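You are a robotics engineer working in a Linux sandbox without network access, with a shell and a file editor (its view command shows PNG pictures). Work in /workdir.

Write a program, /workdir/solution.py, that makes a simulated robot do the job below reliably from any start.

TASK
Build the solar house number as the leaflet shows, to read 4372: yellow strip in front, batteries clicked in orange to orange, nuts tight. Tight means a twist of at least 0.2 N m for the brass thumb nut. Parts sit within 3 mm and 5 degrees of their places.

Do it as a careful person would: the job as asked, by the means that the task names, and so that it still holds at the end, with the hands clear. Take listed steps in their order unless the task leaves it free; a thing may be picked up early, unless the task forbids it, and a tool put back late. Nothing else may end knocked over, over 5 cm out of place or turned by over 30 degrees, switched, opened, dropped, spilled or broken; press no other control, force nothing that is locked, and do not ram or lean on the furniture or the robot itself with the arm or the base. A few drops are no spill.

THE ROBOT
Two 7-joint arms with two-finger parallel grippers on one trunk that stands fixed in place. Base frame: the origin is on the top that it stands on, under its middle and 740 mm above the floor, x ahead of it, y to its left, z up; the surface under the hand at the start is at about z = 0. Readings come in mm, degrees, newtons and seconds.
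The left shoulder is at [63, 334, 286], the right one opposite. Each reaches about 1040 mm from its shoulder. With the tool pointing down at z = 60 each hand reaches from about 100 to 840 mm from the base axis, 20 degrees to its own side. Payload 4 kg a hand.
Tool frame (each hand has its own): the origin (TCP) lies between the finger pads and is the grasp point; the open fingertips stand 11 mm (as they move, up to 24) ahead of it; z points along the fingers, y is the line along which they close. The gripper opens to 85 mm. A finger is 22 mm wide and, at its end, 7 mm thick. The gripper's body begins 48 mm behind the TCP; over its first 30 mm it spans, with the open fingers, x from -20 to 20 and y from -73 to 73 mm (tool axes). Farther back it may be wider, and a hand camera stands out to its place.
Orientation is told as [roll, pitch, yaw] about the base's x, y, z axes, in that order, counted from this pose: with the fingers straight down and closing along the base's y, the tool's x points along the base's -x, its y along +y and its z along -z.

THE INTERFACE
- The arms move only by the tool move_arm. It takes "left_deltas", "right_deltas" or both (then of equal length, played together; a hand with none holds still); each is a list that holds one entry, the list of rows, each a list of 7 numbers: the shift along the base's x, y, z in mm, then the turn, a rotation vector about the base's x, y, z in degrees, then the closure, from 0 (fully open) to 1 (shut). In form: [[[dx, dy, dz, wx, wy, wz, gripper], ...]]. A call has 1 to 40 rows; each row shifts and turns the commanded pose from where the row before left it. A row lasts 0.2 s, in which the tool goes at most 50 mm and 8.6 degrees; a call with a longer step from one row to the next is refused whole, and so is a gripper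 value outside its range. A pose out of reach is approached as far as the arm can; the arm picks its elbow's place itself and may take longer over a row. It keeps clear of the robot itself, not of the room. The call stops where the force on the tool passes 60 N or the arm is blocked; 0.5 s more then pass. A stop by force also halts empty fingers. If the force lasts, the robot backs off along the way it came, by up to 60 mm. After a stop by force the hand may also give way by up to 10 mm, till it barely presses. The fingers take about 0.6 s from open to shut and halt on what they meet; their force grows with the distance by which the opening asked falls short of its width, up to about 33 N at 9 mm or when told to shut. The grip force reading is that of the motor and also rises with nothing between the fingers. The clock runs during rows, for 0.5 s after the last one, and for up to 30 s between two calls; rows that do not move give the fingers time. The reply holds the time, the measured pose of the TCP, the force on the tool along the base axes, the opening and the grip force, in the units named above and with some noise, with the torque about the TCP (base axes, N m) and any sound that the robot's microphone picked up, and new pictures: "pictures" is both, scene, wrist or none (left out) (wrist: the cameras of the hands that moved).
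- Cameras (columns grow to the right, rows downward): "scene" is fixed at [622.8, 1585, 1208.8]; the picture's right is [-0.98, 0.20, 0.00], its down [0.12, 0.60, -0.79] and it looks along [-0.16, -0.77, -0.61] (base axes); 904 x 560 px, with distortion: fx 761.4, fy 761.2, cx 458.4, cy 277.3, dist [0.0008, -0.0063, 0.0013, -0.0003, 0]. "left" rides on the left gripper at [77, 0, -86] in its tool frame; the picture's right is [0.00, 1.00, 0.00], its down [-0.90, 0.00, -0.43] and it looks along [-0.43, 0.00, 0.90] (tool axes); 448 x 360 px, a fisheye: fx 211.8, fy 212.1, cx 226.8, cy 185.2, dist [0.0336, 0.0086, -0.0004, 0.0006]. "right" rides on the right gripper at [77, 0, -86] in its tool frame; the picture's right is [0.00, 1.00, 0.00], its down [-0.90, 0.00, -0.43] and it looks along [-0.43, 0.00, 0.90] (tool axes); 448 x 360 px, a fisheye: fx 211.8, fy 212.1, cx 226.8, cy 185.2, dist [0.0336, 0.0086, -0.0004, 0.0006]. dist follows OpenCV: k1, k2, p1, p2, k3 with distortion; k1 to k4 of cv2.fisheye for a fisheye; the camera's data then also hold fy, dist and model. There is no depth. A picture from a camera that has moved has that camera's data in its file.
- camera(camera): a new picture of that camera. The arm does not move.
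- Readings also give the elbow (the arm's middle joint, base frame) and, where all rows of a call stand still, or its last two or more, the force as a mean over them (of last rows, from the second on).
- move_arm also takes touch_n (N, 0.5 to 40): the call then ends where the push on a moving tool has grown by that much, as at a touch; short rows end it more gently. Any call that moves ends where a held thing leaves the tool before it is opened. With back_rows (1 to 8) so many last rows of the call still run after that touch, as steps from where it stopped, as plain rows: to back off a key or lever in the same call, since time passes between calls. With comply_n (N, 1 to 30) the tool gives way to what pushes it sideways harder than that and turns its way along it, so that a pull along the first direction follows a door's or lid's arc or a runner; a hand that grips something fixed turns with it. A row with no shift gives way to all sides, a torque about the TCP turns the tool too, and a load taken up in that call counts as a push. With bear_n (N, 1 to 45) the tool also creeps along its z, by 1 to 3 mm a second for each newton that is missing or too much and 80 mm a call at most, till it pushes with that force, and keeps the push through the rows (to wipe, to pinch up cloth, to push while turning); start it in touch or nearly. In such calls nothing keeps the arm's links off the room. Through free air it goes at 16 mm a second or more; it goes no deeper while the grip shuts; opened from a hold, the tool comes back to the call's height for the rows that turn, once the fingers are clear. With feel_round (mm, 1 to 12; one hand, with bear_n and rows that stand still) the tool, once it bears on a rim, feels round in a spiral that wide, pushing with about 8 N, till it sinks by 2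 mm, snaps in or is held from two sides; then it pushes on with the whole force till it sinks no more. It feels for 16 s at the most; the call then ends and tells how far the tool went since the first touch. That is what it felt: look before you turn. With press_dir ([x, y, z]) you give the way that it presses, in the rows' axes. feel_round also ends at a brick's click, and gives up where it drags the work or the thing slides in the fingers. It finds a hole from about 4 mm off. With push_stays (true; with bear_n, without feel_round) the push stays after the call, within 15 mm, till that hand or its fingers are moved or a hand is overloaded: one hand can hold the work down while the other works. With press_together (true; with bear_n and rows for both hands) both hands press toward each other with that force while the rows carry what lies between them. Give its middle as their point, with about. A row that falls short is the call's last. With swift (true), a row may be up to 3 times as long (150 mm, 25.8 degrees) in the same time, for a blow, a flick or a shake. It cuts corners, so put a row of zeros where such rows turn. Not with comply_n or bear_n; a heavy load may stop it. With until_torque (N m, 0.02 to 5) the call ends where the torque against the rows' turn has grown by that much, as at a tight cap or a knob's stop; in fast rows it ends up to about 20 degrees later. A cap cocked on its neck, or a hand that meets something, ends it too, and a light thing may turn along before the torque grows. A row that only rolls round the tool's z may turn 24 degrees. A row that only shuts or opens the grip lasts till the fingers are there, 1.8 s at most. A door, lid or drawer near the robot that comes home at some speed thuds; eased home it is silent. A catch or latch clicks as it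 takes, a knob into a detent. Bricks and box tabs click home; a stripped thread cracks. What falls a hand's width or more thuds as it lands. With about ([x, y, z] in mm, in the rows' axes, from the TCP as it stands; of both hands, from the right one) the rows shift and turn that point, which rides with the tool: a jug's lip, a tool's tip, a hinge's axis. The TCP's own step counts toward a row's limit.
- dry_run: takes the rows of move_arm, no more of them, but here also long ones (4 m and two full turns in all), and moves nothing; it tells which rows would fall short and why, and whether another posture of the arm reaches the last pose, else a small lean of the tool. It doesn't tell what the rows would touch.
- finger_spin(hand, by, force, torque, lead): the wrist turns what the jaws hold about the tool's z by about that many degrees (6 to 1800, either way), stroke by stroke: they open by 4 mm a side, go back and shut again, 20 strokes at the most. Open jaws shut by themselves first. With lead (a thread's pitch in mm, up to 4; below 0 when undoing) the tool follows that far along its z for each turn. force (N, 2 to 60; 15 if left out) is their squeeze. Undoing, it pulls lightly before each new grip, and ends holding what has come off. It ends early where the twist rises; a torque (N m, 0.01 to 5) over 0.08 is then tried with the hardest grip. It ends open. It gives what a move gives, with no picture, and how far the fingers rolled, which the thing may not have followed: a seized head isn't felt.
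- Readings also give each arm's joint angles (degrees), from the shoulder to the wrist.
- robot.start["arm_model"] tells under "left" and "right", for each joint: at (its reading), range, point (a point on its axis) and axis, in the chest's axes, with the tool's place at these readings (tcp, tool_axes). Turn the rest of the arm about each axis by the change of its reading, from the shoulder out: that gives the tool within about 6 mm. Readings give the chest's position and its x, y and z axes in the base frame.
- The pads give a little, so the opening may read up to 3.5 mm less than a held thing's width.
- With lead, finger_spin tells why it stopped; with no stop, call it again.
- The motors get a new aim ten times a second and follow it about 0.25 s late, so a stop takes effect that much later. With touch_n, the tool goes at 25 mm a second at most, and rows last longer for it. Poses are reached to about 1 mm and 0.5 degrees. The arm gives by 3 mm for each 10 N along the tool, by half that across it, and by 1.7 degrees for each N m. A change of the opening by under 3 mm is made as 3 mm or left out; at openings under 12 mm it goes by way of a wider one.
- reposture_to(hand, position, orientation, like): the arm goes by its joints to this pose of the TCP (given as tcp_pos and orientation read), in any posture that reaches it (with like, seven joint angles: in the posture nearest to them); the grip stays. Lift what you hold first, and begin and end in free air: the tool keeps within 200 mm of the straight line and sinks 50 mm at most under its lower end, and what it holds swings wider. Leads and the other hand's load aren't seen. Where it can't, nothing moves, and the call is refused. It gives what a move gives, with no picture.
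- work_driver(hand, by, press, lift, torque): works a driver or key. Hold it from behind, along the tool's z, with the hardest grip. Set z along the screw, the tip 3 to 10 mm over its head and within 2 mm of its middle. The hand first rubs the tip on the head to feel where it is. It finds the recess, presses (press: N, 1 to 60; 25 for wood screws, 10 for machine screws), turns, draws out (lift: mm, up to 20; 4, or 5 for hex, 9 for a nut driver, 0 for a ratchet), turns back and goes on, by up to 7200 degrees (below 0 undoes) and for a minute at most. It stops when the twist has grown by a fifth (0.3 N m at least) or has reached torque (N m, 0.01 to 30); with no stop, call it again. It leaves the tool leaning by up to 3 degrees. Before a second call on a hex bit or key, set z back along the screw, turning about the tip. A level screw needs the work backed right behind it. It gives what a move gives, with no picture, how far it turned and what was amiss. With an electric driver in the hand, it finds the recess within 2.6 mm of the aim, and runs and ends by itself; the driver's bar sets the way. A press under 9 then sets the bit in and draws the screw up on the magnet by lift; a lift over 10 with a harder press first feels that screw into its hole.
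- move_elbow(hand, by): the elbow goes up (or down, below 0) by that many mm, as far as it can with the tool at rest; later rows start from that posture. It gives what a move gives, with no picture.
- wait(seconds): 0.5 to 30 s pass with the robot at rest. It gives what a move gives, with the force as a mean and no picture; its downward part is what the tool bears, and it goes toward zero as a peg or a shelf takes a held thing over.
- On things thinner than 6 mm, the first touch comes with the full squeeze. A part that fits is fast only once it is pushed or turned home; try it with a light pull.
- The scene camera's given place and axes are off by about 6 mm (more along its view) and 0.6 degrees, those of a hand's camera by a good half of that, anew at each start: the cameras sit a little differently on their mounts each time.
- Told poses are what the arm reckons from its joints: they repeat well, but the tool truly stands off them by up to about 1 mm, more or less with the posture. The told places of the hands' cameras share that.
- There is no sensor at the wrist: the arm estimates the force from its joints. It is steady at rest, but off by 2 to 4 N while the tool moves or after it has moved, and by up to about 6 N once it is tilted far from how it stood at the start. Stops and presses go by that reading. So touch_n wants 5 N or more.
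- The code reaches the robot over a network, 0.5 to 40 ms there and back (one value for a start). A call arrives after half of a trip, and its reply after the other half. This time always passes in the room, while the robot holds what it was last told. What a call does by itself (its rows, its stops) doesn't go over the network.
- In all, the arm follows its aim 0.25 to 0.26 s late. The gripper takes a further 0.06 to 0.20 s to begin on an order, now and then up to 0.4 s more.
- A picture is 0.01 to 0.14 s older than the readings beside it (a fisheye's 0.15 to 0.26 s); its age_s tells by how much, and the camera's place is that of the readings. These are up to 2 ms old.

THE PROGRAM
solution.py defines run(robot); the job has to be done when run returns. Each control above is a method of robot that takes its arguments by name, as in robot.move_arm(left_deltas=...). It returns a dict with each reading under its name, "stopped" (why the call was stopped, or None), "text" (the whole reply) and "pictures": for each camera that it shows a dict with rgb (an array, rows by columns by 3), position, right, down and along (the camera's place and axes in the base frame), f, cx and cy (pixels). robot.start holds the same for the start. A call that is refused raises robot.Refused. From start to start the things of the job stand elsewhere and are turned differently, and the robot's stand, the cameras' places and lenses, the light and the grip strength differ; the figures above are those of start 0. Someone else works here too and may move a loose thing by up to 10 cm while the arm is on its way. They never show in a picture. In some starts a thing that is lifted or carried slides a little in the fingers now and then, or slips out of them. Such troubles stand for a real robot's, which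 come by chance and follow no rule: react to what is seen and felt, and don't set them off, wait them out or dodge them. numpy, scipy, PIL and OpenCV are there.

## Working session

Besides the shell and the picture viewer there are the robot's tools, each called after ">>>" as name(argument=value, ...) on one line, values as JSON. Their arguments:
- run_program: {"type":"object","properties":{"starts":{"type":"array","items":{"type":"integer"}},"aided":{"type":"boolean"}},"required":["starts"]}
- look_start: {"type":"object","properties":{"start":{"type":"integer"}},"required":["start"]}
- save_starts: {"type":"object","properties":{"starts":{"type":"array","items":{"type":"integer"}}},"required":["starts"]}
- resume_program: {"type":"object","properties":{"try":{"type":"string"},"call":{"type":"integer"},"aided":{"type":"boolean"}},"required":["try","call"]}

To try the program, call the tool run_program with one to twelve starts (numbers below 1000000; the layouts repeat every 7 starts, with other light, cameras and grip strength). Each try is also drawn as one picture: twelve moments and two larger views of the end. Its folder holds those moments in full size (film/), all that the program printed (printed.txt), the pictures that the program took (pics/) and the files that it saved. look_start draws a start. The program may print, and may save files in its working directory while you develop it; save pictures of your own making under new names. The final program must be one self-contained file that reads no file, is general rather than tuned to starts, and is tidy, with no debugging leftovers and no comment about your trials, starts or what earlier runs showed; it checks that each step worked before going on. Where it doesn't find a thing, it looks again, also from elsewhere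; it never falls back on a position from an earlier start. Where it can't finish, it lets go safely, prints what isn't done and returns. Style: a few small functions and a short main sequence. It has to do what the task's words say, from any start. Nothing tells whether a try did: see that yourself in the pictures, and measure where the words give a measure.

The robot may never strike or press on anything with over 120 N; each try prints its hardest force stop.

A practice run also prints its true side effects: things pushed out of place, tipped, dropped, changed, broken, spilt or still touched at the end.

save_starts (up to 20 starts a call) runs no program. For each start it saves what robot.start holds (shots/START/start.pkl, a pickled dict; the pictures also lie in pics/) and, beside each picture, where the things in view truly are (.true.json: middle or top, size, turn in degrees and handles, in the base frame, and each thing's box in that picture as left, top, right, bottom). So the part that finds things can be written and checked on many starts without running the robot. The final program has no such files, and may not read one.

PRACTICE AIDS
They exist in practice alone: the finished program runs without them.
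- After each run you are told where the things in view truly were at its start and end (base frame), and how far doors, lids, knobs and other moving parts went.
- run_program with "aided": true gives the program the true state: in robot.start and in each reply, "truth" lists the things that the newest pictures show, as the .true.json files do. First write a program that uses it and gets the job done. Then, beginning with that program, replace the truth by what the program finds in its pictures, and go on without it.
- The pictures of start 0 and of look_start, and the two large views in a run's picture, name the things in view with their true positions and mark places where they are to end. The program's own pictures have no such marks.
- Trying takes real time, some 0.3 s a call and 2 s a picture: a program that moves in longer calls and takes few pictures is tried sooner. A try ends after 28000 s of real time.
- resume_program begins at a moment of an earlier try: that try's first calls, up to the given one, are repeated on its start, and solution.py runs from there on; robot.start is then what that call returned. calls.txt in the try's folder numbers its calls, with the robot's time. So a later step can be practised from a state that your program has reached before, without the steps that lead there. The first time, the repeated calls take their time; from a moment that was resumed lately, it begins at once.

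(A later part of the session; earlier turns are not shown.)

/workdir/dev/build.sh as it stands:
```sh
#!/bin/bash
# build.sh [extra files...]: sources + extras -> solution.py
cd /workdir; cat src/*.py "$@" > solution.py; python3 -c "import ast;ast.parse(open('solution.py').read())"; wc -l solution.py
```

```bash
cd /workdir; cat src/d_vision.py; dev/build.sh; python3 -m pyflakes solution.py; grep -n "open(\|pickle\|print(\|truth" solution.py; ls runs | tail -20
```

```text
# ---------------------------------------------------------------- measuring in pictures

SIDE_SHADE = np.array([0.78, 0.72, 0.63])
TINTS = {  # ranges of green against purple, red against blue, and log brightness
    WOOD: ((0.01, 0.065), (0.11, 0.28), (-0.55, 9)), BLACK: ((-0.3, 0.1), (-1, 0.3), (-9, -0.75)),
    GREY: ((-0.05, 0.05), (-0.08, 0.07), (-0.75, -0.1)), WHITE: ((-0.05, 0.05), (-0.08, 0.1), (0.05, 9)),
    BLUE: ((-1, 0.03), (-1, 0.01), (-9, 9)), GREEN: ((0.2, 2), (-1, 0.2), (-9, 9)),
    ORANGE: ((-1, -0.01), (0.15, 1), (-9, 9)), YELLOW: ((0.06, 0.3), (0.11, 1), (-9, 9)),
    BRASS: ((0.07, 0.4), (0.11, 1), (-9, 9))}


def likeness(image, colour):
    """From 0 to 1, how much each pixel looks like a thing of this colour."""
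    red, green, blue = np.moveaxis(image + 8, -1, 0)
    total = red + green + blue
    features = np.stack([(2 * green - red - blue) / total, (red - blue) / total, np.log(total / 500)], -1)
    low, high = np.transpose(TINTS[colour])
    return np.float32(np.clip(0.5 + np.minimum(features - low, high - features) / [0.03, 0.05, 0.25], 0, 1).prod(-1))


def table_colour(rgb, expected=None):
    """The table's colour in a picture: that of the pixels near the expected hue, else that of the yellower half."""
    pixels = np.float32(rgb[:240:3, ::3]).reshape(-1, 3) + 1
    pixels = pixels[pixels[:, 0] > 0.4 * np.percentile(pixels[:, 0], 80)]
    hues = pixels / pixels[:, :1]
    if expected is None:
        return np.median(pixels[hues[:, 2] <= np.median(hues[:, 2])], axis=0)
    wooden = (np.abs(hues * expected[0] / expected - 1) < [1, 0.15, 0.3]).all(1)
    return np.median(pixels[wooden], axis=0) if wooden.sum() > 300 else expected


def finger_solids(width):
    """The pads, whose outlines are used, and the links and body that only hide things."""
    tip, inner = fingertip(width) - 1.2, width / 2 - 0.45
    solids = [box((-22, 22), (-48, 48), (-140, -48), None)]
    for side in (-1, 1):
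        links = (([(inner + 5, tip - 4), (inner + 14, tip - 4), (inner + 19, tip - 38), (inner + 5, tip - 38)], 9),
                 ([(inner - 2, tip - 34), (inner + 34, tip - 38), (76, -90), (0, -80)], 22))
        solids += [prism(*[[(x, side * y, z) for y, z in ring] for x in (-half, half)], None) for ring, half in links]
        solids.append(box((-9.55, 9.55), (side * inner, side * (inner + 7.9)), (tip - 37.5, tip), BLACK))
    return solids


class View:
    """A hand camera's picture, balanced so that the table has the colour WOOD."""

    def __init__(self, picture, arm):
        self.arm, self.tool, self.fingers = arm, arm.pose, Shape(finger_solids(arm.width))
        self.focal, self.centre = np.array([picture["f"], picture["fy"]]), np.array([picture["cx"], picture["cy"]])
        self.angles = np.linspace(0, np.pi, 3000)
        self.radii = self.angles * np.polyval([*picture["dist"][::-1], 1], np.minimum(self.angles, 1.5) ** 2)
        self.image = np.float32(picture["rgb"] * np.divide(WOOD, table_colour(picture["rgb"], arm.table)))
        self.likeness = functools.cache(functools.partial(likeness, self.image))
        self.clear = np.ones(self.image.shape[:2], np.float32)
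        self.hide([arm, arm.load] if arm.load else [arm])

    @property
    def camera(self):
        return self.tool @ self.arm.camera.local

    def pixels(self, points):
        local = place(inverse(self.camera), points)
        angle = np.arctan2(np.linalg.norm(local[..., :2], axis=-1), local[..., 2])
        return self.centre + self.focal * unit(local[..., :2]) * np.interp(angle, self.angles, self.radii)[..., None]

    def rays(self, pixels):
        flat = (pixels - self.centre) / self.focal
        angle = np.interp(np.linalg.norm(flat, axis=-1, keepdims=True), self.radii, self.angles)
        return np.concatenate([unit(flat) * np.sin(angle), np.cos(angle)], -1) @ self.camera[:3, :3].T

    def shows(self, pixels):
        size = np.array(self.image.shape[1::-1])
        inside = ((pixels > 3) & (pixels < size - 4)).all(-1)
        return inside & (np.linalg.norm(pixels - self.centre, axis=-1) < size[0] / 2)

    def colours(self, pixels, image=None):
        grid = np.float32(pixels)
        return cv2.remap(self.image if image is None else image, grid[..., 0], grid[..., 1], cv2.INTER_LINEAR)

    def body(self, part):
        """Shape and pose of a part; an arm stands for its fingers as they were in this picture."""
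        if part is self.arm:
            return self.fingers, self.tool
        return part.kind.shape, self.tool @ part.local if part.carrier is self.arm else part.pose

    def hide(self, parts):
        """Leave what these parts cover out of searches."""
        rows, columns = self.clear.shape
        pixels = np.stack(np.mgrid[1.5:columns:4, 1.5:rows:4], -1).reshape(-1, 2)
        clear = self.shows(pixels) & (self.render(pixels, parts)[1][:, 0] < 0)
        self.clear *= cv2.resize(np.float32(clear).reshape(columns // 4, -1).T, (columns, rows)) > 0.9

    def render(self, pixels, parts):
        """The colour expected at each pixel, and the part and face that give it."""
        rays, origin = self.rays(pixels), self.camera[:3, 3]
        depth, colour = np.full(len(rays), np.inf), np.tile(np.float64(WOOD), (len(rays), 1))
        hits = np.full((len(rays), 2), -1)
        for index, (shape, where) in enumerate(map(self.body, parts)):
            reach, face = shape.cast(place(inverse(where), origin), rays @ where[:3, :3])
            nearer = reach < depth
            light = np.clip(shape.normals[face[nearer]] @ where[2, :3], 0, 1)[:, None]
            colour[nearer] = shape.colours[face[nearer]] * (SIDE_SHADE + light * (1 - SIDE_SHADE))
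            depth[nearer], hits[nearer, 0], hits[nearer, 1] = reach[nearer], index, face[nearer]
        return colour, hits


def edge_samples(view, part, others):
    """Points on the part's edges that should show clearly, with their pixels, normals and colour steps."""
    shape, where = view.body(part)
    edges = shape.front_edges(place(inverse(where), view.camera[:3, 3]))
    ends = shape.corners[edges[:, :2]]
    lengths = np.linalg.norm(np.diff(view.pixels(place(where, ends)), axis=1)[:, 0], axis=1)
    counts = np.clip(2.2 * np.sqrt(lengths) - 2, 1, 40).astype(int)
    shares = np.concatenate([np.zeros(0)] + [(np.arange(count) + 0.5) / count for count in counts])[:, None]
    edges, ends = np.repeat(edges, counts, 0), np.repeat(ends, counts, 0)
    points = ends[:, 0] + shares * (ends[:, 1] - ends[:, 0])
    pixels = view.pixels(place(where, points))
    normals = unit(view.pixels(place(where, points + 0.01 * unit(ends[:, 1] - ends[:, 0]))) - pixels)[:, ::-1] * [1, -1]
    probes = pixels[:, None] + np.array([-0.1, 0.1, -1.4, 1.4, -3, 3])[:, None] * normals[:, None]
    parts = [part] + [other for other in [view.arm, *others] if other is not part]
    colours, hits = view.render(probes.reshape(-1, 2), parts)
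    colours, hits = colours.reshape(-1, 6, 3), hits.reshape(-1, 6, 2)[:, :2]
    step = colours[:, 0] - colours[:, 1]
    contrast, clutter = np.linalg.norm(step, axis=1), np.linalg.norm(colours[:, 2:4] - colours[:, :2], axis=2).max(1)
    own = ((hits[..., :1] == 0) & (hits[..., 1:] == edges[:, None, 2:])).any((1, 2))
    if part.kind is TILE:  # the rack may hide a tile's foot; its faint sides tell how it leans
        own &= place(where, points)[:, 2] > 0.7 * place(where, TILE.middle)[2] - 5
    least = 35 if part.kind is TILE and part.fallen else 40
    keep = own & view.shows(pixels) & (contrast > least) & (clutter < contrast / 2) & ~np.isnan(colours).any((1, 2))
    return points[keep], pixels[keep], normals[keep], step[keep]


def match_edges(view, part, others, reach):
    """Where the part's edges are found within reach pixels: points, pixels, normals and weights (0: not found)."""
    points, pixels, normals, steps = edge_samples(view, part, others)
    if not len(points):
        return points, pixels, normals, np.zeros(0)
    offsets = np.arange(-reach - 1, reach + 1.01, 0.25)
    lines = pixels[:, None] + offsets[:, None] * normals[:, None]
    profiles = sum(view.colours(lines + aside * normals[:, None, ::-1] * [1, -1]) for aside in (-1, 0, 1)) / 3
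    hues = unit(steps - 0.8 * steps.mean(1, keepdims=True))
    changes = profiles[:, :-6] - profiles[:, 6:]
    glossy = (part.kind is NUT) & (np.linalg.norm(steps, axis=1, keepdims=True) < 110)  # glare can reverse these steps
    slopes = np.where(glossy, np.linalg.norm(changes, axis=2), np.einsum("nsc,nc->ns", changes, hues))
    before, peak, after, offsets = slopes[:, :-2], slopes[:, 1:-1], slopes[:, 2:], offsets[4:-4]
    merit = np.where((peak >= before) & (peak > after), peak * np.exp(-0.5 * (offsets / (reach + 1)) ** 2), 0)
    best = np.arange(len(points)), merit.argmax(1)
    before, peak, after = before[best], peak[best], after[best]
    found = (merit[best] > 0) & (peak > np.maximum(8, 0.12 * (steps * hues).sum(1)))
    offset = offsets[best[1]] + found * 0.125 * (after - before) / np.maximum(2 * peak - before - after, 1e-6)
    return points, pixels + offset[:, None] * normals, normals, found * np.minimum(peak / 40, 1)


def edge_errors(matches):
    """The distances in pixels between the modelled edges and the found ones, and their weights."""
    errors = [((view.pixels(place(view.body(part)[1], points)) - pixels) * normals).sum(1)
              for view, part, (points, pixels, normals, _) in matches]
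    return np.concatenate(errors), np.concatenate([match[2][3] for match in matches])


def fit(pairs, freedom, others, reaches=(6, 3, 2), pivot=None):
    """Adjust poses until the edges of each (view, part) pair lie on those in the picture.

    freedom gives for each part or camera how far it may be off (mm and degrees, in its carrier's axes).
    Returns how well each part then agrees.
    """
    starts, spread = [item.local for item in freedom], np.concatenate(list(freedom.values()), dtype=float)
    free, state = np.flatnonzero(spread), np.zeros(len(spread))

    def errors_at(values):
        for item, start, step in zip(freedom, starts, (values * spread).reshape(-1, 6)):
            item.local = advance(start, step, pivot)
        return edge_errors(matches)

    for reach in reaches:
        matches = [(view, part, match_edges(view, part, others, reach)) for view, part in pairs]
        errors, weights = errors_at(state)
        slopes = np.transpose([errors_at(state + 1e-3 * axis)[0] - errors for axis in np.eye(len(state))[free]]) / 1e-3
        change = np.zeros(len(free))
        for scale in (reach, reach / 2, reach / 4, reach / 4):
            trust = weights / (1 + ((errors + slopes @ change) / scale) ** 2) / (0.2 * reach + 0.2) ** 2
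            change = -np.linalg.solve(slopes.T * trust @ slopes + np.eye(len(free)), slopes.T * trust @ errors + state[free])
        state[free] += change
        errors_at(state)
    return {part: agreement([match for match in matches if match[1] is part], 0.65 * reach) for _, part in pairs}


def agreement(matches, tolerance):
    """The share of a part's edges that lie on the picture's, in the direction where it is least; nan if hidden."""
    errors, weights = edge_errors(matches)
    if len(errors) < 8:
        return np.nan
    moved = [[(view, part, (points + 0.1 * axis, *rest)) for view, part, (points, *rest) in matches] for axis in (X, Y, Z)]
    sway = unit(np.transpose([edge_errors(shifted)[0] - errors for shifted in moved]))[:, :2] ** 2
    shares = ((weights > 0) & (np.abs(errors) < tolerance)) @ sway / (sway.sum(0) + sway.max(0) + 1e-9)
    return min(shares[sway.sum(0) > 2.5], default=np.nan)


# ---------------------------------------------------------------- finding things

def seen(views, points, colour):
    """For a grid of points, from 1 (this colour) to -1 (wood), with near views counting most; 0 where none shows it."""
    total = weight = 0
    for view in views:
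        pixels = view.pixels(points)
        share = view.colours(pixels, view.clear) * (300 / np.linalg.norm(points - view.camera[:3, 3], axis=-1)) ** 4
        total = total + share * view.colours(pixels, view.likeness(colour) - view.likeness(WOOD))
        weight = weight + share
    return np.float32(total / (weight + 0.005))


def table_grid(centre, radius, step):
    offsets = np.arange(-radius, radius + step, step)
    return np.stack(np.meshgrid(centre[0] + offsets, centre[1] + offsets, [0], indexing="ij"), -1)[:, :, 0]


def marks(kind, rest, margin):
    """Points on a resting part that have a colour (weight above 0) and points around it that lack it (below 0)."""
    corners = place(rest, kind.shape.corners)
    inner, outer = [], []
    for low, high in zip(corners.min(0)[:2], corners.max(0)):
        count = round(0.75 * np.sqrt(high - low))
        middles = low + (np.arange(count) + 0.5) / count * (high - low)
        inner.append(np.r_[middles[0], middles, middles[-1]])
        outer.append(np.r_[low - margin, middles, high + margin])
    inner, outer = [np.stack(np.meshgrid(*axes, [500]), -1).reshape(-1, 3) for axes in (inner, outer)]
    depth, face = kind.shape.cast(place(inverse(rest), inner), -rest[2, :3])
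    colours = [tuple(colour) for colour in kind.shape.colours[face]]
    usable = np.isfinite(depth) & [colour in TINTS for colour in colours]
    inside, around = usable & (inner == outer).all(1), usable & (inner != outer).any(1)
    weights = inside / inside.sum() - around / around.sum()
    return [(*outer[i, :2], round((500 - depth[i]) / 3) * 3, colours[i], weights[i]) for i in np.flatnonzero(usable)]


def likely_poses(kind, rest, views, centre, radius, least):
    """Scores and poses within the radius at which the views show the part's colours, the likeliest first."""
    size = np.ptp(place(rest, kind.shape.corners), axis=0)[:2]
    step = round(np.clip(size.min() / 8, 3, 10))
    border = int(np.linalg.norm(size) / 2 / step) + 4
    points, template = table_grid(centre, radius + border * step, step), marks(kind, rest, 1.3 * step + 2)
    layers = {(z, colour): seen(views, points + z * Z, colour) for z, colour in {m[2:4] for m in template}}
    count = len(points) - 2 * border
    best, best_yaw = np.zeros((2, count, count), np.float32)
    for yaw in np.arange(0, 360, np.degrees(2 * step / size.max())):
        score = np.zeros_like(best)
        cells = np.rint(place(turn(z=yaw), [mark[:3] for mark in template]) / step).astype(int) + border
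        for (row, column, _), (_, _, z, colour, weight) in zip(cells, template):
            score += np.float32(weight) * layers[z, colour][row:row + count, column:column + count]
        best_yaw[score > best], best = yaw, np.maximum(best, score)
    for _ in range(kind.count + 3):
        row, column = np.unravel_index(best.argmax(), best.shape)
        if best[row, column] > least:
            yield best[row, column], shift(*points[row + border, column + border]) @ turn(z=best_yaw[row, column]) @ rest
        cv2.circle(best, (int(column), int(row)), int(size.max() / 2 / step) + 1, 0, -1)


def resemblance(kind, where, views):
    """How well the coloured pieces of a part in this pose show their colours."""
    return np.sum([seen(views, place(where, [[middle]]), colour) for middle, colour in kind.shape.pieces if colour in TINTS])


def back_edge(views, frame):
    """The pose of the table's edge behind the frame: x along it, y away from the table."""
    points = table_grid(frame[:3, 3], 900, 10)
    wooden, depths, options = -seen(views, points, WHITE), np.arange(250, 900, 5), []
    for yaw in range(-45, 46):
        strips = np.histogram(place(inverse(frame @ turn(z=yaw)), points)[..., 1], depths, weights=wooden)[0]
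        beyond = strips[::-1].cumsum()[::-1]
        options.append((beyond.min(), yaw, depths[beyond.argmin()]))
    _, yaw, depth = min(options)
    return frame @ turn(z=yaw) @ shift(y=depth)


def digit_fits(tile, views, parts):
    """How well each digit matches the ink on the tile's front face."""
    xs, zs = np.meshgrid(np.arange(-22, 23, 2), np.arange(14, 77, 2))
    points = place(tile.pose, np.stack([xs, np.full(xs.shape, -4), zs], -1))
    ink, weight = np.zeros((2, *xs.shape))
    for view in views:
        sight = place(inverse(tile.pose), view.camera[:3, 3]) - [0, 0, 45]
        pixels = view.pixels(points)
        shown = view.shows(pixels) & (view.render(pixels.reshape(-1, 2), [tile, view.arm, *parts])[1][:, 0] == 0).reshape(xs.shape)
        if -unit(sight)[1] > 0.25 and shown.mean() > 0.5:
            share, red = shown * (sight[1] / (sight @ sight)) ** 4, view.colours(pixels)[..., 0]
            ink, weight = ink - share * red / red[shown].mean(), weight + share
    fits = dict.fromkeys(DIGITS, 0)
    for digit, stroke in DIGITS.items() if (weight > 0).mean() > 0.7 else ():
        drawn = cv2.polylines(np.zeros((90, 60), np.float32), [np.add(stroke, (30, 0))], False, 1, 8)
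        fits[digit] = np.corrcoef(cv2.blur(drawn, (7, 7))[zs, xs + 30][weight > 0], ink[weight > 0] / weight[weight > 0])[0, 1]
    return fits


def read_digit(tile, views, parts):
    """If the tile's digit is plain to read, note it and turn the tile's pose so that it is in front and upright."""
    start, readings = tile.local, []
    for flip in (turn(), turn(z=180), turn(x=180), turn(y=180)):
        tile.local = start @ shift(*TILE.middle) @ flip @ shift(*-TILE.middle)
        readings += [(fits + 0.05 * tile.local[2, 2], digit, tile.local) for digit, fits in digit_fits(tile, views, parts).items()]
    second, first = sorted(readings, key=lambda reading: reading[0])[-2:]
    tile.digit, tile.local = first[1:] if first[0] > max(0.7, second[0] + 0.08) else (None, start)
1664 solution.py
1663:        print(f"Not done: {', '.join(step.name for step in remaining)} ({reason})")
033_start66
033_start67
033_start69
034_start66
035_start66
036_start66
037_start65
037_start68
037_start70
037_start71
037_start72
037_start73
037_start74
037_start75
037_start76
037_start77
037_start78
037_start79
038_start76
039_start76
python3.13: No module named pyflakes
```

```bash
cd /workdir; dev/build.sh; cp solution.py /tmp/solution_v28.py; md5sum solution.py
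```

```text
1664 solution.py
ba434e8d6f25b6ae88dd15e267d63b45  solution.py
```

>>> run_program(starts=[80,81,82,83,84,85,86,87,88,89,90,91])

```text
start 80: the program ran to its end; ended at 890 s after 329 calls; force stops 0; side effects: none; picture: runs/040_start80/film.png
truly, at the start (base frame, mm): house number frame middle [301.0, 294.0, 65.0], turned -89.0 degrees; number four tile middle [314.0, 611.0, 53.0], turned -105.0 degrees; number three tile middle [198.0, 604.0, 53.0], turned -105.0 degrees; number seven tile middle [335.0, 688.0, 53.0], turned -105.0 degrees; number two tile middle [239.0, 754.0, 53.0], turned -105.0 degrees; lamp rail middle [176.0, 300.0, 11.0], turned -97.0 degrees; solar panel hood middle [349.0, -108.0, 12.0], turned -108.0 degrees; solar light battery middle [112.0, 78.0, 13.0], turned 33.0 degrees; solar light battery middle [135.0, 42.0, 13.0], turned -147.0 degrees; solar light battery middle [158.0, 7.0, 13.0], turned 33.0 degrees; brass thumb nut middle [140.0, -104.0, 8.0], turned -104.0 degrees; brass thumb nut middle [225.0, -186.0, 8.0], turned -69.0 degrees; number five tile middle [219.0, 679.0, 53.0], turned -105.0 degrees; grooved tile rack middle [272.0, 664.0, 11.0], turned -105.0 degrees; cell rest middle [135.0, 42.0, 4.0], turned -57.0 degrees
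truly, at the end (base frame, mm): house number frame middle [300.0, 294.0, 65.0], turned -88.0 degrees; number four tile middle [295.0, 396.0, 59.0], turned -88.0 degrees; number three tile middle [299.0, 328.0, 59.0], turned -88.0 degrees; number seven tile middle [300.0, 260.0, 59.0], turned -88.0 degrees; number two tile middle [303.0, 192.0, 59.0], turned -88.0 degrees; lamp rail middle [299.0, 295.0, 117.0], turned -88.0 degrees; solar panel hood middle [300.0, 295.0, 129.0], turned -88.0 degrees; brass thumb nut middle [295.0, 444.0, 131.0], turned 169.0 degrees; brass thumb nut middle [305.0, 144.0, 131.0], turned 171.0 degrees

start 81: the program ran to its end; ended at 2454 s after 838 calls; force stops 0; side effects: none; picture: runs/040_start81/film.png
truly, at the start (base frame, mm): house number frame middle [258.0, -32.0, 65.0], turned -83.0 degrees; number four tile middle [340.0, 306.0, 53.0], turned -64.0 degrees; number three tile middle [258.0, 224.0, 53.0], turned -64.0 degrees; number seven tile middle [304.0, 378.0, 53.0], turned -64.0 degrees; number two tile middle [189.0, 363.0, 53.0], turned -64.0 degrees; lamp rail middle [122.0, -38.0, 11.0], turned -102.0 degrees; solar panel hood middle [363.0, -407.0, 12.0], turned -113.0 degrees; solar light battery middle [185.0, -269.0, 13.0], turned -12.0 degrees; solar light battery middle [176.0, -310.0, 13.0], turned 168.0 degrees; solar light battery middle [168.0, -351.0, 13.0], turned -12.0 degrees; brass thumb nut middle [109.0, -456.0, 8.0], turned -107.0 degrees; brass thumb nut middle [208.0, -479.0, 8.0], turned -67.0 degrees; leaflet middle [526.0, -11.0, 133.0], turned -95.0 degrees; cell rest middle [176.0, -310.0, 4.0], turned -102.0 degrees; wall plug box middle [610.0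, -600.0, 20.0], turned -83.0 degrees
truly, at the end (base frame, mm): house number frame middle [258.0, -32.0, 65.0], turned -83.0 degrees; number four tile middle [246.0, 70.0, 59.0], turned -83.0 degrees; number three tile middle [254.0, 2.0, 59.0], turned -83.0 degrees; number seven tile middle [262.0, -65.0, 59.0], turned -83.0 degrees; number two tile middle [269.0, -134.0, 59.0], turned -83.0 degrees; lamp rail middle [257.0, -33.0, 117.0], turned -83.0 degrees; solar panel hood middle [257.0, -33.0, 129.0], turned -83.0 degrees; brass thumb nut middle [240.0, 117.0, 131.0], turned -87.0 degrees; brass thumb nut middle [550.0, -244.0, 13.0], turned 1.0 degrees
Not done: nut 2 (the nut is out of reach)

start 82: the program ran to its end; ended at 874 s after 339 calls; force stops 0; side effects: none; picture: runs/040_start82/film.png
truly, at the start (base frame, mm): house number frame middle [340.0, 297.0, 65.0], turned -103.0 degrees; number four tile middle [224.0, 618.0, 53.0], turned -61.0 degrees; number three tile middle [147.0, 531.0, 53.0], turned -61.0 degrees; number seven tile middle [185.0, 687.0, 53.0], turned -61.0 degrees; number two tile middle [71.0, 667.0, 53.0], turned -61.0 degrees; lamp rail middle [200.0, 294.0, 11.0], turned -96.0 degrees; solar panel hood middle [314.0, -109.0, 12.0], turned -85.0 degrees; solar light battery middle [143.0, 68.0, 13.0], turned -15.0 degrees; solar light battery middle [132.0, 28.0, 13.0], turned 165.0 degrees; solar light battery middle [121.0, -13.0, 13.0], turned -15.0 degrees; brass thumb nut middle [174.0, -103.0, 8.0], turned -109.0 degrees; brass thumb nut middle [242.0, -108.0, 8.0], turned -98.0 degrees; leaflet middle [622.0, 347.0, 133.0], turned -93.0 degrees; grooved tile rack middle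 [157.0, 626.0, 11.0], turned -61.0 degrees; number five tile middle [109.0, 599.0, 53.0], turned -61.0 degrees; cell rest middle [132.0, 28.0, 4.0], turned -105.0 degrees
truly, at the end (base frame, mm): house number frame middle [339.0, 297.0, 65.0], turned -104.0 degrees; number four tile middle [363.0, 396.0, 59.0], turned -103.0 degrees; number three tile middle [347.0, 329.0, 59.0], turned -104.0 degrees; number seven tile middle [331.0, 263.0, 59.0], turned -103.0 degrees; number two tile middle [315.0, 197.0, 59.0], turned -104.0 degrees; lamp rail middle [338.0, 296.0, 117.0], turned -103.0 degrees; solar panel hood middle [338.0, 296.0, 129.0], turned -104.0 degrees; brass thumb nut middle [304.0, 151.0, 131.0], turned 165.0 degrees; brass thumb nut middle [375.0, 443.0, 131.0], turned -6.0 degrees; number five tile middle [109.0, 599.0, 53.0], turned -61.0 degrees

start 83: the program ran to its end; ended at 894 s after 345 calls; force stops 0; side effects: none; picture: runs/040_start83/film.png
truly, at the start (base frame, mm): house number frame middle [340.0, 304.0, 65.0], turned -95.0 degrees; number four tile middle [257.0, 584.0, 53.0], turned -89.0 degrees; number three tile middle [148.0, 544.0, 53.0], turned -89.0 degrees; number seven tile middle [255.0, 664.0, 53.0], turned -89.0 degrees; number two tile middle [144.0, 700.0, 53.0], turned -89.0 degrees; lamp rail middle [195.0, 316.0, 11.0], turned -73.0 degrees; solar panel hood middle [379.0, -105.0, 12.0], turned -79.0 degrees; solar light battery middle [113.0, 73.0, 13.0], turned 9.0 degrees; solar light battery middle [120.0, 32.0, 13.0], turned -171.0 degrees; solar light battery middle [126.0, -10.0, 13.0], turned 9.0 degrees; brass thumb nut middle [262.0, -87.0, 8.0], turned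 -66.0 degrees; brass thumb nut middle [150.0, -129.0, 8.0], turned -104.0 degrees; leaflet middle [619.0, 450.0, 133.0], turned -82.0 degrees; cell rest middle [120.0, 32.0, 4.0], turned -81.0 degrees; grooved tile rack middle [202.0, 623.0, 11.0], turned -89.0 degrees; number five tile middle [146.0, 622.0, 53.0], turned -89.0 degrees
truly, at the end (base frame, mm): house number frame middle [340.0, 304.0, 65.0], turned -95.0 degrees; number four tile middle [348.0, 405.0, 59.0], turned -95.0 degrees; number three tile middle [342.0, 337.0, 59.0], turned -95.0 degrees; number seven tile middle [336.0, 270.0, 59.0], turned -95.0 degrees; number two tile middle [331.0, 202.0, 59.0], turned -95.0 degrees; lamp rail middle [339.0, 303.0, 117.0], turned -95.0 degrees; solar panel hood middle [339.0, 303.0, 129.0], turned -95.0 degrees; brass thumb nut middle [352.0, 453.0, 131.0], turned -88.0 degrees; brass thumb nut middle [328.0, 154.0, 131.0], turned 122.0 degrees; number five tile middle [146.0, 622.0, 53.0], turned -89.0 degrees

start 84: the program ran to its end; ended at 199 s after 96 calls; force stops 0; side effects: none; picture: runs/040_start84/film.png
truly, at the start (base frame, mm): house number frame middle [395.0, 189.0, 65.0], turned -132.0 degrees; number four tile middle [659.0, 382.0, 53.0], turned -119.0 degrees; number three tile middle [545.0, 403.0, 53.0], turned -119.0 degrees; number seven tile middle [699.0, 452.0, 53.0], turned -119.0 degrees; number two tile middle [622.0, 539.0, 53.0], turned -119.0 degrees; lamp rail middle [260.0, 303.0, 11.0], turned -137.0 degrees; solar panel hood middle [186.0, -129.0, 12.0], turned -129.0 degrees; solar light battery middle [166.0, 15.0, 13.0], turned -55.0 degrees; solar light battery middle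 [132.0, -10.0, 13.0], turned 125.0 degrees; solar light battery middle [97.0, -34.0, 13.0], turned -55.0 degrees; brass thumb nut middle [50.0, 100.0, 8.0], turned -116.0 degrees; brass thumb nut middle [33.0, -153.0, 8.0], turned -134.0 degrees; number five tile middle [583.0, 471.0, 53.0], turned -119.0 degrees; grooved tile rack middle [632.0, 444.0, 11.0], turned -119.0 degrees; leaflet middle [581.0, 19.0, 133.0], turned -134.0 degrees; cell rest middle [132.0, -10.0, 4.0], turned -145.0 degrees
truly, at the end (base frame, mm): house number frame middle [395.0, 189.0, 65.0], turned -132.0 degrees; number four tile middle [464.0, 265.0, 59.0], turned -132.0 degrees; number three tile middle [417.0, 214.0, 59.0], turned -132.0 degrees; number seven tile middle [663.0, 477.0, 20.0], turned -120.0 degrees; number two tile middle [622.0, 539.0, 53.0], turned -119.0 degrees; lamp rail middle [260.0, 303.0, 11.0], turned -137.0 degrees; solar panel hood middle [186.0, -129.0, 12.0], turned -129.0 degrees; solar light battery middle [166.0, 15.0, 13.0], turned -55.0 degrees; solar light battery middle [132.0, -10.0, 13.0], turned 125.0 degrees; solar light battery middle [97.0, -34.0, 13.0], turned -55.0 degrees; brass thumb nut middle [50.0, 100.0, 8.0], turned -116.0 degrees; brass thumb nut middle [33.0, -153.0, 8.0], turned -134.0 degrees; wall plug box middle [219.0, -431.0, 20.0], turned -128.0 degrees
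Not done: tile 7, tile 2, rail, battery 1, battery 2, battery 3, hood, nut 1, nut 2 (the tile cannot be brought into a good grip)

start 85: the program ran to its end; ended at 987 s after 370 calls; force stops 0; side effects: none; picture: runs/040_start85/film.png
truly, at the start (base frame, mm): house number frame middle [365.0, 244.0, 65.0], turned -134.0 degrees; number four tile middle [468.0, 541.0, 53.0], turned -150.0 degrees; number three tile middle [380.0, 617.0, 53.0], turned -150.0 degrees; number seven tile middle [538.0, 580.0, 53.0], turned -150.0 degrees; number two tile middle [516.0, 695.0, 53.0], turned -150.0 degrees; lamp rail middle [261.0, 361.0, 11.0], turned -128.0 degrees; solar panel hood middle [126.0, -31.0, 12.0], turned -144.0 degrees; solar light battery middle [135.0, 179.0, 13.0], turned -33.0 degrees; solar light battery middle [113.0, 144.0, 13.0], turned 147.0 degrees; solar light battery middle [90.0, 109.0, 13.0], turned -33.0 degrees; brass thumb nut middle [1.0, 106.0, 8.0], turned -107.0 degrees; brass thumb nut middle [-91.0, 75.0, 8.0], turned -109.0 degrees; number five tile middle [448.0, 656.0, 53.0], turned -150.0 degrees; grooved tile rack middle [476.0, 608.0, 11.0], turned -150.0 degrees; leaflet middle [579.0, 106.0, 133.0], turned -114.0 degrees; cell rest middle [113.0, 144.0, 4.0], turned -123.0 degrees
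truly, at the end (base frame, mm): house number frame middle [365.0, 244.0, 65.0], turned -134.0 degrees; number four tile middle [436.0, 318.0, 59.0], turned -134.0 degrees; number three tile middle [389.0, 269.0, 59.0], turned -134.0 degrees; number seven tile middle [342.0, 220.0, 59.0], turned -134.0 degrees; number two tile middle [294.0, 171.0, 59.0], turned -134.0 degrees; lamp rail middle [364.0, 244.0, 117.0], turned -134.0 degrees; solar panel hood middle [367.0, 244.0, 129.0], turned -134.0 degrees; brass thumb nut middle [469.0, 353.0, 131.0], turned 125.0 degrees; brass thumb nut middle [261.0, 136.0, 131.0], turned 107.0 degrees; wall plug box middle [219.0, -361.0, 20.0], turned -128.0 degrees

start 86: the program ran to its end; ended at 1516 s after 538 calls; force stops 0; side effects: none; picture: runs/040_start86/film.png
truly, at the start (base frame, mm): house number frame middle [250.0, 48.0, 65.0], turned -72.0 degrees; number four tile middle [337.0, 372.0, 53.0], turned -91.0 degrees; number three tile middle [226.0, 335.0, 53.0], turned -91.0 degrees; number seven tile middle [338.0, 452.0, 53.0], turned -91.0 degrees; number two tile middle [228.0, 491.0, 53.0], turned -91.0 degrees; lamp rail middle [108.0, 58.0, 11.0], turned -92.0 degrees; solar panel hood middle [278.0, -310.0, 12.0], turned -87.0 degrees; solar light battery middle [0.0, -156.0, 13.0], turned 19.0 degrees; solar light battery middle [14.0, -196.0, 13.0], turned -161.0 degrees; solar light battery middle [28.0, -235.0, 13.0], turned 19.0 degrees; brass thumb nut middle [124.0, -264.0, 8.0], turned -116.0 degrees; brass thumb nut middle [6.0, -393.0, 8.0], turned -109.0 degrees; leaflet middle [531.0, 50.0, 133.0], turned -88.0 degrees; number five tile middle [227.0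, 413.0, 53.0], turned -91.0 degrees; grooved tile rack middle [283.0, 413.0, 11.0], turned -91.0 degrees
truly, at the end (base frame, mm): house number frame middle [250.0, 47.0, 65.0], turned -72.0 degrees; number four tile middle [217.0, 144.0, 59.0], turned -71.0 degrees; number three tile middle [239.0, 80.0, 59.0], turned -71.0 degrees; number seven tile middle [260.0, 15.0, 59.0], turned -72.0 degrees; number two tile middle [282.0, -50.0, 59.0], turned -72.0 degrees; lamp rail middle [248.0, 47.0, 117.0], turned -72.0 degrees; solar panel hood middle [251.0, 46.0, 129.0], turned -72.0 degrees; brass thumb nut middle [203.0, 189.0, 131.0], turned 0.0 degrees; brass thumb nut middle [297.0, -95.0, 131.0], turned -72.0 degrees

start 87: the program ran to its end; ended at 1191 s after 435 calls; force stops 0; side effects: none; picture: runs/040_start87/film.png
truly, at the start (base frame, mm): house number frame middle [301.0, 294.0, 65.0], turned -89.0 degrees; number four tile middle [314.0, 611.0, 53.0], turned -105.0 degrees; number three tile middle [198.0, 604.0, 53.0], turned -105.0 degrees; number seven tile middle [335.0, 688.0, 53.0], turned -105.0 degrees; number two tile middle [239.0, 754.0, 53.0], turned -105.0 degrees; lamp rail middle [176.0, 300.0, 11.0], turned -97.0 degrees; solar panel hood middle [349.0, -108.0, 12.0], turned -108.0 degrees; solar light battery middle [112.0, 78.0, 13.0], turned 33.0 degrees; solar light battery middle [135.0, 43.0, 13.0], turned -147.0 degrees; solar light battery middle [158.0, 7.0, 13.0], turned 33.0 degrees; brass thumb nut middle [140.0, -104.0, 8.0], turned -104.0 degrees; brass thumb nut middle [225.0, -186.0, 8.0], turned -69.0 degrees; number five tile middle [218.0, 679.0, 53.0], turned -105.0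 degrees; grooved tile rack middle [272.0, 664.0, 11.0], turned -105.0 degrees; leaflet middle [545.0, 413.0, 133.0], turned -107.0 degrees; cell rest middle [135.0, 43.0, 4.0], turned -57.0 degrees
truly, at the end (base frame, mm): house number frame middle [301.0, 294.0, 65.0], turned -89.0 degrees; number four tile middle [299.0, 396.0, 59.0], turned -89.0 degrees; number three tile middle [300.0, 328.0, 59.0], turned -89.0 degrees; number seven tile middle [301.0, 261.0, 59.0], turned -89.0 degrees; number two tile middle [302.0, 192.0, 59.0], turned -88.0 degrees; lamp rail middle [300.0, 295.0, 117.0], turned -89.0 degrees; solar panel hood middle [302.0, 295.0, 129.0], turned -89.0 degrees; brass thumb nut middle [298.0, 444.0, 131.0], turned -64.0 degrees; brass thumb nut middle [304.0, 144.0, 131.0], turned -96.0 degrees

start 88: the program ran to its end; ended at 1312 s after 509 calls; force stops 0; side effects: none; picture: runs/040_start88/film.png
truly, at the start (base frame, mm): house number frame middle [258.0, -32.0, 65.0], turned -83.0 degrees; number four tile middle [340.0, 306.0, 53.0], turned -64.0 degrees; number three tile middle [258.0, 224.0, 53.0], turned -64.0 degrees; number seven tile middle [304.0, 378.0, 53.0], turned -64.0 degrees; number two tile middle [189.0, 363.0, 53.0], turned -64.0 degrees; lamp rail middle [122.0, -38.0, 11.0], turned -102.0 degrees; solar panel hood middle [363.0, -407.0, 12.0], turned -113.0 degrees; solar light battery middle [185.0, -269.0, 13.0], turned -12.0 degrees; solar light battery middle [176.0, -310.0, 13.0], turned 168.0 degrees; solar light battery middle [168.0, -351.0, 13.0], turned -12.0 degrees; brass thumb nut middle [109.0, -456.0, 8.0], turned -107.0 degrees; brass thumb nut middle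 [208.0, -479.0, 8.0], turned -67.0 degrees; leaflet middle [526.0, -11.0, 133.0], turned -95.0 degrees; wall plug box middle [610.0, -600.0, 20.0], turned -83.0 degrees; cell rest middle [176.0, -310.0, 4.0], turned -102.0 degrees
truly, at the end (base frame, mm): house number frame middle [258.0, -32.0, 65.0], turned -83.0 degrees; number three tile middle [253.0, 2.0, 59.0], turned -83.0 degrees; number seven tile middle [261.0, -66.0, 59.0], turned -83.0 degrees; number two tile middle [270.0, -133.0, 59.0], turned -83.0 degrees; lamp rail middle [256.0, -32.0, 117.0], turned -83.0 degrees; solar panel hood middle [257.0, -33.0, 129.0], turned -83.0 degrees; solar light battery middle [249.0, 34.0, 124.0], turned -84.0 degrees; solar light battery middle [257.0, -31.0, 124.0], turned -83.0 degrees; brass thumb nut middle [276.0, -181.0, 131.0], turned -49.0 degrees

start 89: the program ran to its end; ended at 918 s after 358 calls; force stops 0; side effects: none; picture: runs/040_start89/film.png
truly, at the start (base frame, mm): house number frame middle [340.0, 297.0, 65.0], turned -103.0 degrees; number four tile middle [224.0, 618.0, 53.0], turned -61.0 degrees; number three tile middle [147.0, 531.0, 53.0], turned -61.0 degrees; number seven tile middle [185.0, 687.0, 53.0], turned -61.0 degrees; number two tile middle [71.0, 667.0, 53.0], turned -61.0 degrees; lamp rail middle [200.0, 294.0, 11.0], turned -96.0 degrees; solar panel hood middle [314.0, -109.0, 12.0], turned -85.0 degrees; solar light battery middle [143.0, 68.0, 13.0], turned -15.0 degrees; solar light battery middle [132.0, 28.0, 13.0], turned 165.0 degrees; solar light battery middle [121.0, -13.0, 13.0], turned -15.0 degrees; brass thumb nut middle [174.0, -103.0, 8.0], turned -109.0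 degrees; brass thumb nut middle [242.0, -108.0, 8.0], turned -98.0 degrees; number five tile middle [109.0, 599.0, 53.0], turned -61.0 degrees; grooved tile rack middle [157.0, 626.0, 11.0], turned -61.0 degrees; cell rest middle [132.0, 28.0, 4.0], turned -105.0 degrees; leaflet middle [622.0, 347.0, 133.0], turned -93.0 degrees
truly, at the end (base frame, mm): house number frame middle [340.0, 297.0, 65.0], turned -104.0 degrees; number four tile middle [363.0, 397.0, 59.0], turned -103.0 degrees; number three tile middle [347.0, 330.0, 59.0], turned -104.0 degrees; number seven tile middle [331.0, 264.0, 59.0], turned -104.0 degrees; number two tile middle [315.0, 198.0, 59.0], turned -104.0 degrees; lamp rail middle [339.0, 298.0, 117.0], turned -103.0 degrees; solar panel hood middle [339.0, 297.0, 129.0], turned -103.0 degrees; brass thumb nut middle [305.0, 151.0, 131.0], turned -35.0 degrees; brass thumb nut middle [375.0, 443.0, 131.0], turned 20.0 degrees; number five tile middle [109.0, 599.0, 53.0], turned -61.0 degrees

start 90: the program ran to its end; ended at 876 s after 338 calls; force stops 0; side effects: none; picture: runs/040_start90/film.png
truly, at the start (base frame, mm): house number frame middle [340.0, 304.0, 65.0], turned -95.0 degrees; number four tile middle [257.0, 585.0, 53.0], turned -89.0 degrees; number three tile middle [148.0, 544.0, 53.0], turned -89.0 degrees; number seven tile middle [255.0, 665.0, 53.0], turned -89.0 degrees; number two tile middle [144.0, 700.0, 53.0], turned -89.0 degrees; lamp rail middle [195.0, 316.0, 11.0], turned -73.0 degrees; solar panel hood middle [379.0, -105.0, 12.0], turned -78.0 degrees; solar light battery middle [113.0, 73.0, 13.0], turned 9.0 degrees; solar light battery middle [120.0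, 32.0, 13.0], turned -171.0 degrees; solar light battery middle [126.0, -10.0, 13.0], turned 9.0 degrees; brass thumb nut middle [262.0, -87.0, 8.0], turned -66.0 degrees; brass thumb nut middle [150.0, -129.0, 8.0], turned -104.0 degrees; leaflet middle [618.0, 450.0, 133.0], turned -82.0 degrees; cell rest middle [120.0, 32.0, 4.0], turned -81.0 degrees; grooved tile rack middle [201.0, 623.0, 11.0], turned -89.0 degrees; number five tile middle [146.0, 622.0, 53.0], turned -89.0 degrees
truly, at the end (base frame, mm): house number frame middle [340.0, 304.0, 65.0], turned -95.0 degrees; number four tile middle [348.0, 406.0, 59.0], turned -95.0 degrees; number three tile middle [342.0, 338.0, 59.0], turned -95.0 degrees; number seven tile middle [336.0, 270.0, 59.0], turned -95.0 degrees; number two tile middle [331.0, 202.0, 59.0], turned -95.0 degrees; lamp rail middle [340.0, 305.0, 117.0], turned -95.0 degrees; solar panel hood middle [341.0, 305.0, 129.0], turned -95.0 degrees; brass thumb nut middle [327.0, 154.0, 131.0], turned -157.0 degrees; number five tile middle [146.0, 622.0, 53.0], turned -89.0 degrees

start 91: the program ran to its end; ended at 864 s after 361 calls; force stops 0; side effects: none; picture: runs/040_start91/film.png
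truly, at the start (base frame, mm): house number frame middle [395.0, 189.0, 65.0], turned -132.0 degrees; number four tile middle [659.0, 382.0, 53.0], turned -119.0 degrees; number three tile middle [545.0, 403.0, 53.0], turned -119.0 degrees; number seven tile middle [699.0, 452.0, 53.0], turned -119.0 degrees; number two tile middle [622.0, 539.0, 53.0], turned -119.0 degrees; lamp rail middle [260.0, 303.0, 11.0], turned -137.0 degrees; solar panel hood middle [186.0, -129.0, 12.0], turned -129.0 degrees; solar light battery middle [166.0, 15.0, 13.0], turned -55.0 degrees; solar light battery middle [132.0, -10.0, 13.0], turned 125.0 degrees; solar light battery middle [97.0, -34.0, 13.0], turned -55.0 degrees; brass thumb nut middle [50.0, 100.0, 8.0], turned -116.0 degrees; brass thumb nut middle [33.0, -153.0, 8.0], turned -134.0 degrees; number five tile middle [583.0, 471.0, 53.0], turned -119.0 degrees; leaflet middle [581.0, 19.0, 133.0], turned -134.0 degrees; grooved tile rack middle [632.0, 444.0, 11.0], turned -119.0 degrees; cell rest middle [132.0, -10.0, 4.0], turned -145.0 degrees
truly, at the end (base frame, mm): house number frame middle [395.0, 189.0, 65.0], turned -132.0 degrees; number four tile middle [464.0, 265.0, 59.0], turned -132.0 degrees; number three tile middle [417.0, 215.0, 59.0], turned -132.0 degrees; number seven tile middle [371.0, 164.0, 59.0], turned -133.0 degrees; number two tile middle [326.0, 114.0, 59.0], turned -132.0 degrees; lamp rail middle [393.0, 189.0, 117.0], turned -132.0 degrees; solar panel hood middle [393.0, 189.0, 129.0], turned -132.0 degrees; brass thumb nut middle [294.0, 78.0, 131.0], turned 67.0 degrees; brass thumb nut middle [496.0, 300.0, 131.0], turned -77.0 degrees; wall plug box middle [219.0,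 -431.0, 20.0], turned -128.0 degrees
Not done: nut 2 (the arm was held up)
```

```bash
cd /workdir; ls runs/040_start91 runs/040_start91/pics | head -20; tail -45 runs/040_start91/calls.txt | cut -c1-260; echo; tail -32 runs/040_start84/calls.txt | cut -c1-220; ls runs/040_start84/pics | tail -14
```

```text
runs/040_start91:
calls.txt
film
film.png
pics
printed.txt
solution.py

runs/040_start91/pics:
000_left.json
000_left.png
000_right.json
000_right.png
000_scene.json
000_scene.png
003_left.json
003_left.png
007_left.json
007_left.png
011_left.json
317 817.3 s move_arm
318 818.0 s move_arm
319 818.7 s move_arm
320 819.6 s move_arm
321 820.9 s move_arm
322 821.6 s move_arm
323 822.3 s move_arm
324 823.2 s move_arm
325 824.4 s move_arm
326 825.1 s move_arm
327 825.9 s move_arm
328 826.8 s move_arm
329 828.0 s move_arm
330 828.7 s move_arm
331 829.4 s move_arm
332 830.3 s move_arm
333 831.5 s move_arm
334 832.3 s move_arm
335 833.0 s move_arm
336 833.9 s move_arm
337 835.1 s move_arm
338 835.8 s move_arm
339 836.5 s move_arm
340 837.5 s move_arm
341 838.7 s move_arm
342 839.4 s move_arm
343 840.1 s move_arm
344 841.0 s move_arm
345 842.2 s move_arm
346 842.9 s move_arm
347 843.7 s move_arm
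348 844.6 s move_arm
349 845.8 s move_arm
350 846.5 s move_arm
351 847.2 s move_arm
352 848.1 s move_arm
353 849.4 s move_arm
354 850.1 s move_arm
355 850.8 s move_arm
356 851.7 s move_arm
357 852.4 s move_arm
358 855.5 s reposture_to
359 858.3 s reposture_to
360 861.2 s reposture_to
361 864.3 s reposture_to

65 142.3 s move_arm
66 143.6 s move_arm
67 144.4 s move_arm
68 145.3 s move_arm
69 149.0 s move_arm
70 150.0 s move_arm
71 151.0 s move_arm
72 152.1 s move_arm
73 153.1 s move_arm
74 155.6 s reposture_to
75 158.0 s reposture_to
76 158.8 s move_arm
77 160.1 s move_arm
78 160.8 s move_arm
79 163.2 s move_arm
80 164.1 s move_arm
81 165.4 s move_arm
82 166.3 s move_arm
83 169.1 s reposture_to
84 169.8 s move_arm
85 172.0 s reposture_to
86 174.5 s reposture_to
87 177.0 s reposture_to
88 177.7 s move_arm
89 180.1 s reposture_to
90 182.3 s reposture_to
91 183.0 s move_arm
92 185.7 s reposture_to
93 186.4 s move_arm
94 193.8 s move_arm
95 196.5 s reposture_to
96 199.3 s reposture_to
086_left.json
086_left.png
096_left.json
096_left.png
098_left.json
098_left.png
105_left.json
105_left.png
110_left.json
110_left.png
114_left.json
114_left.png
116_left.json
116_left.png
```

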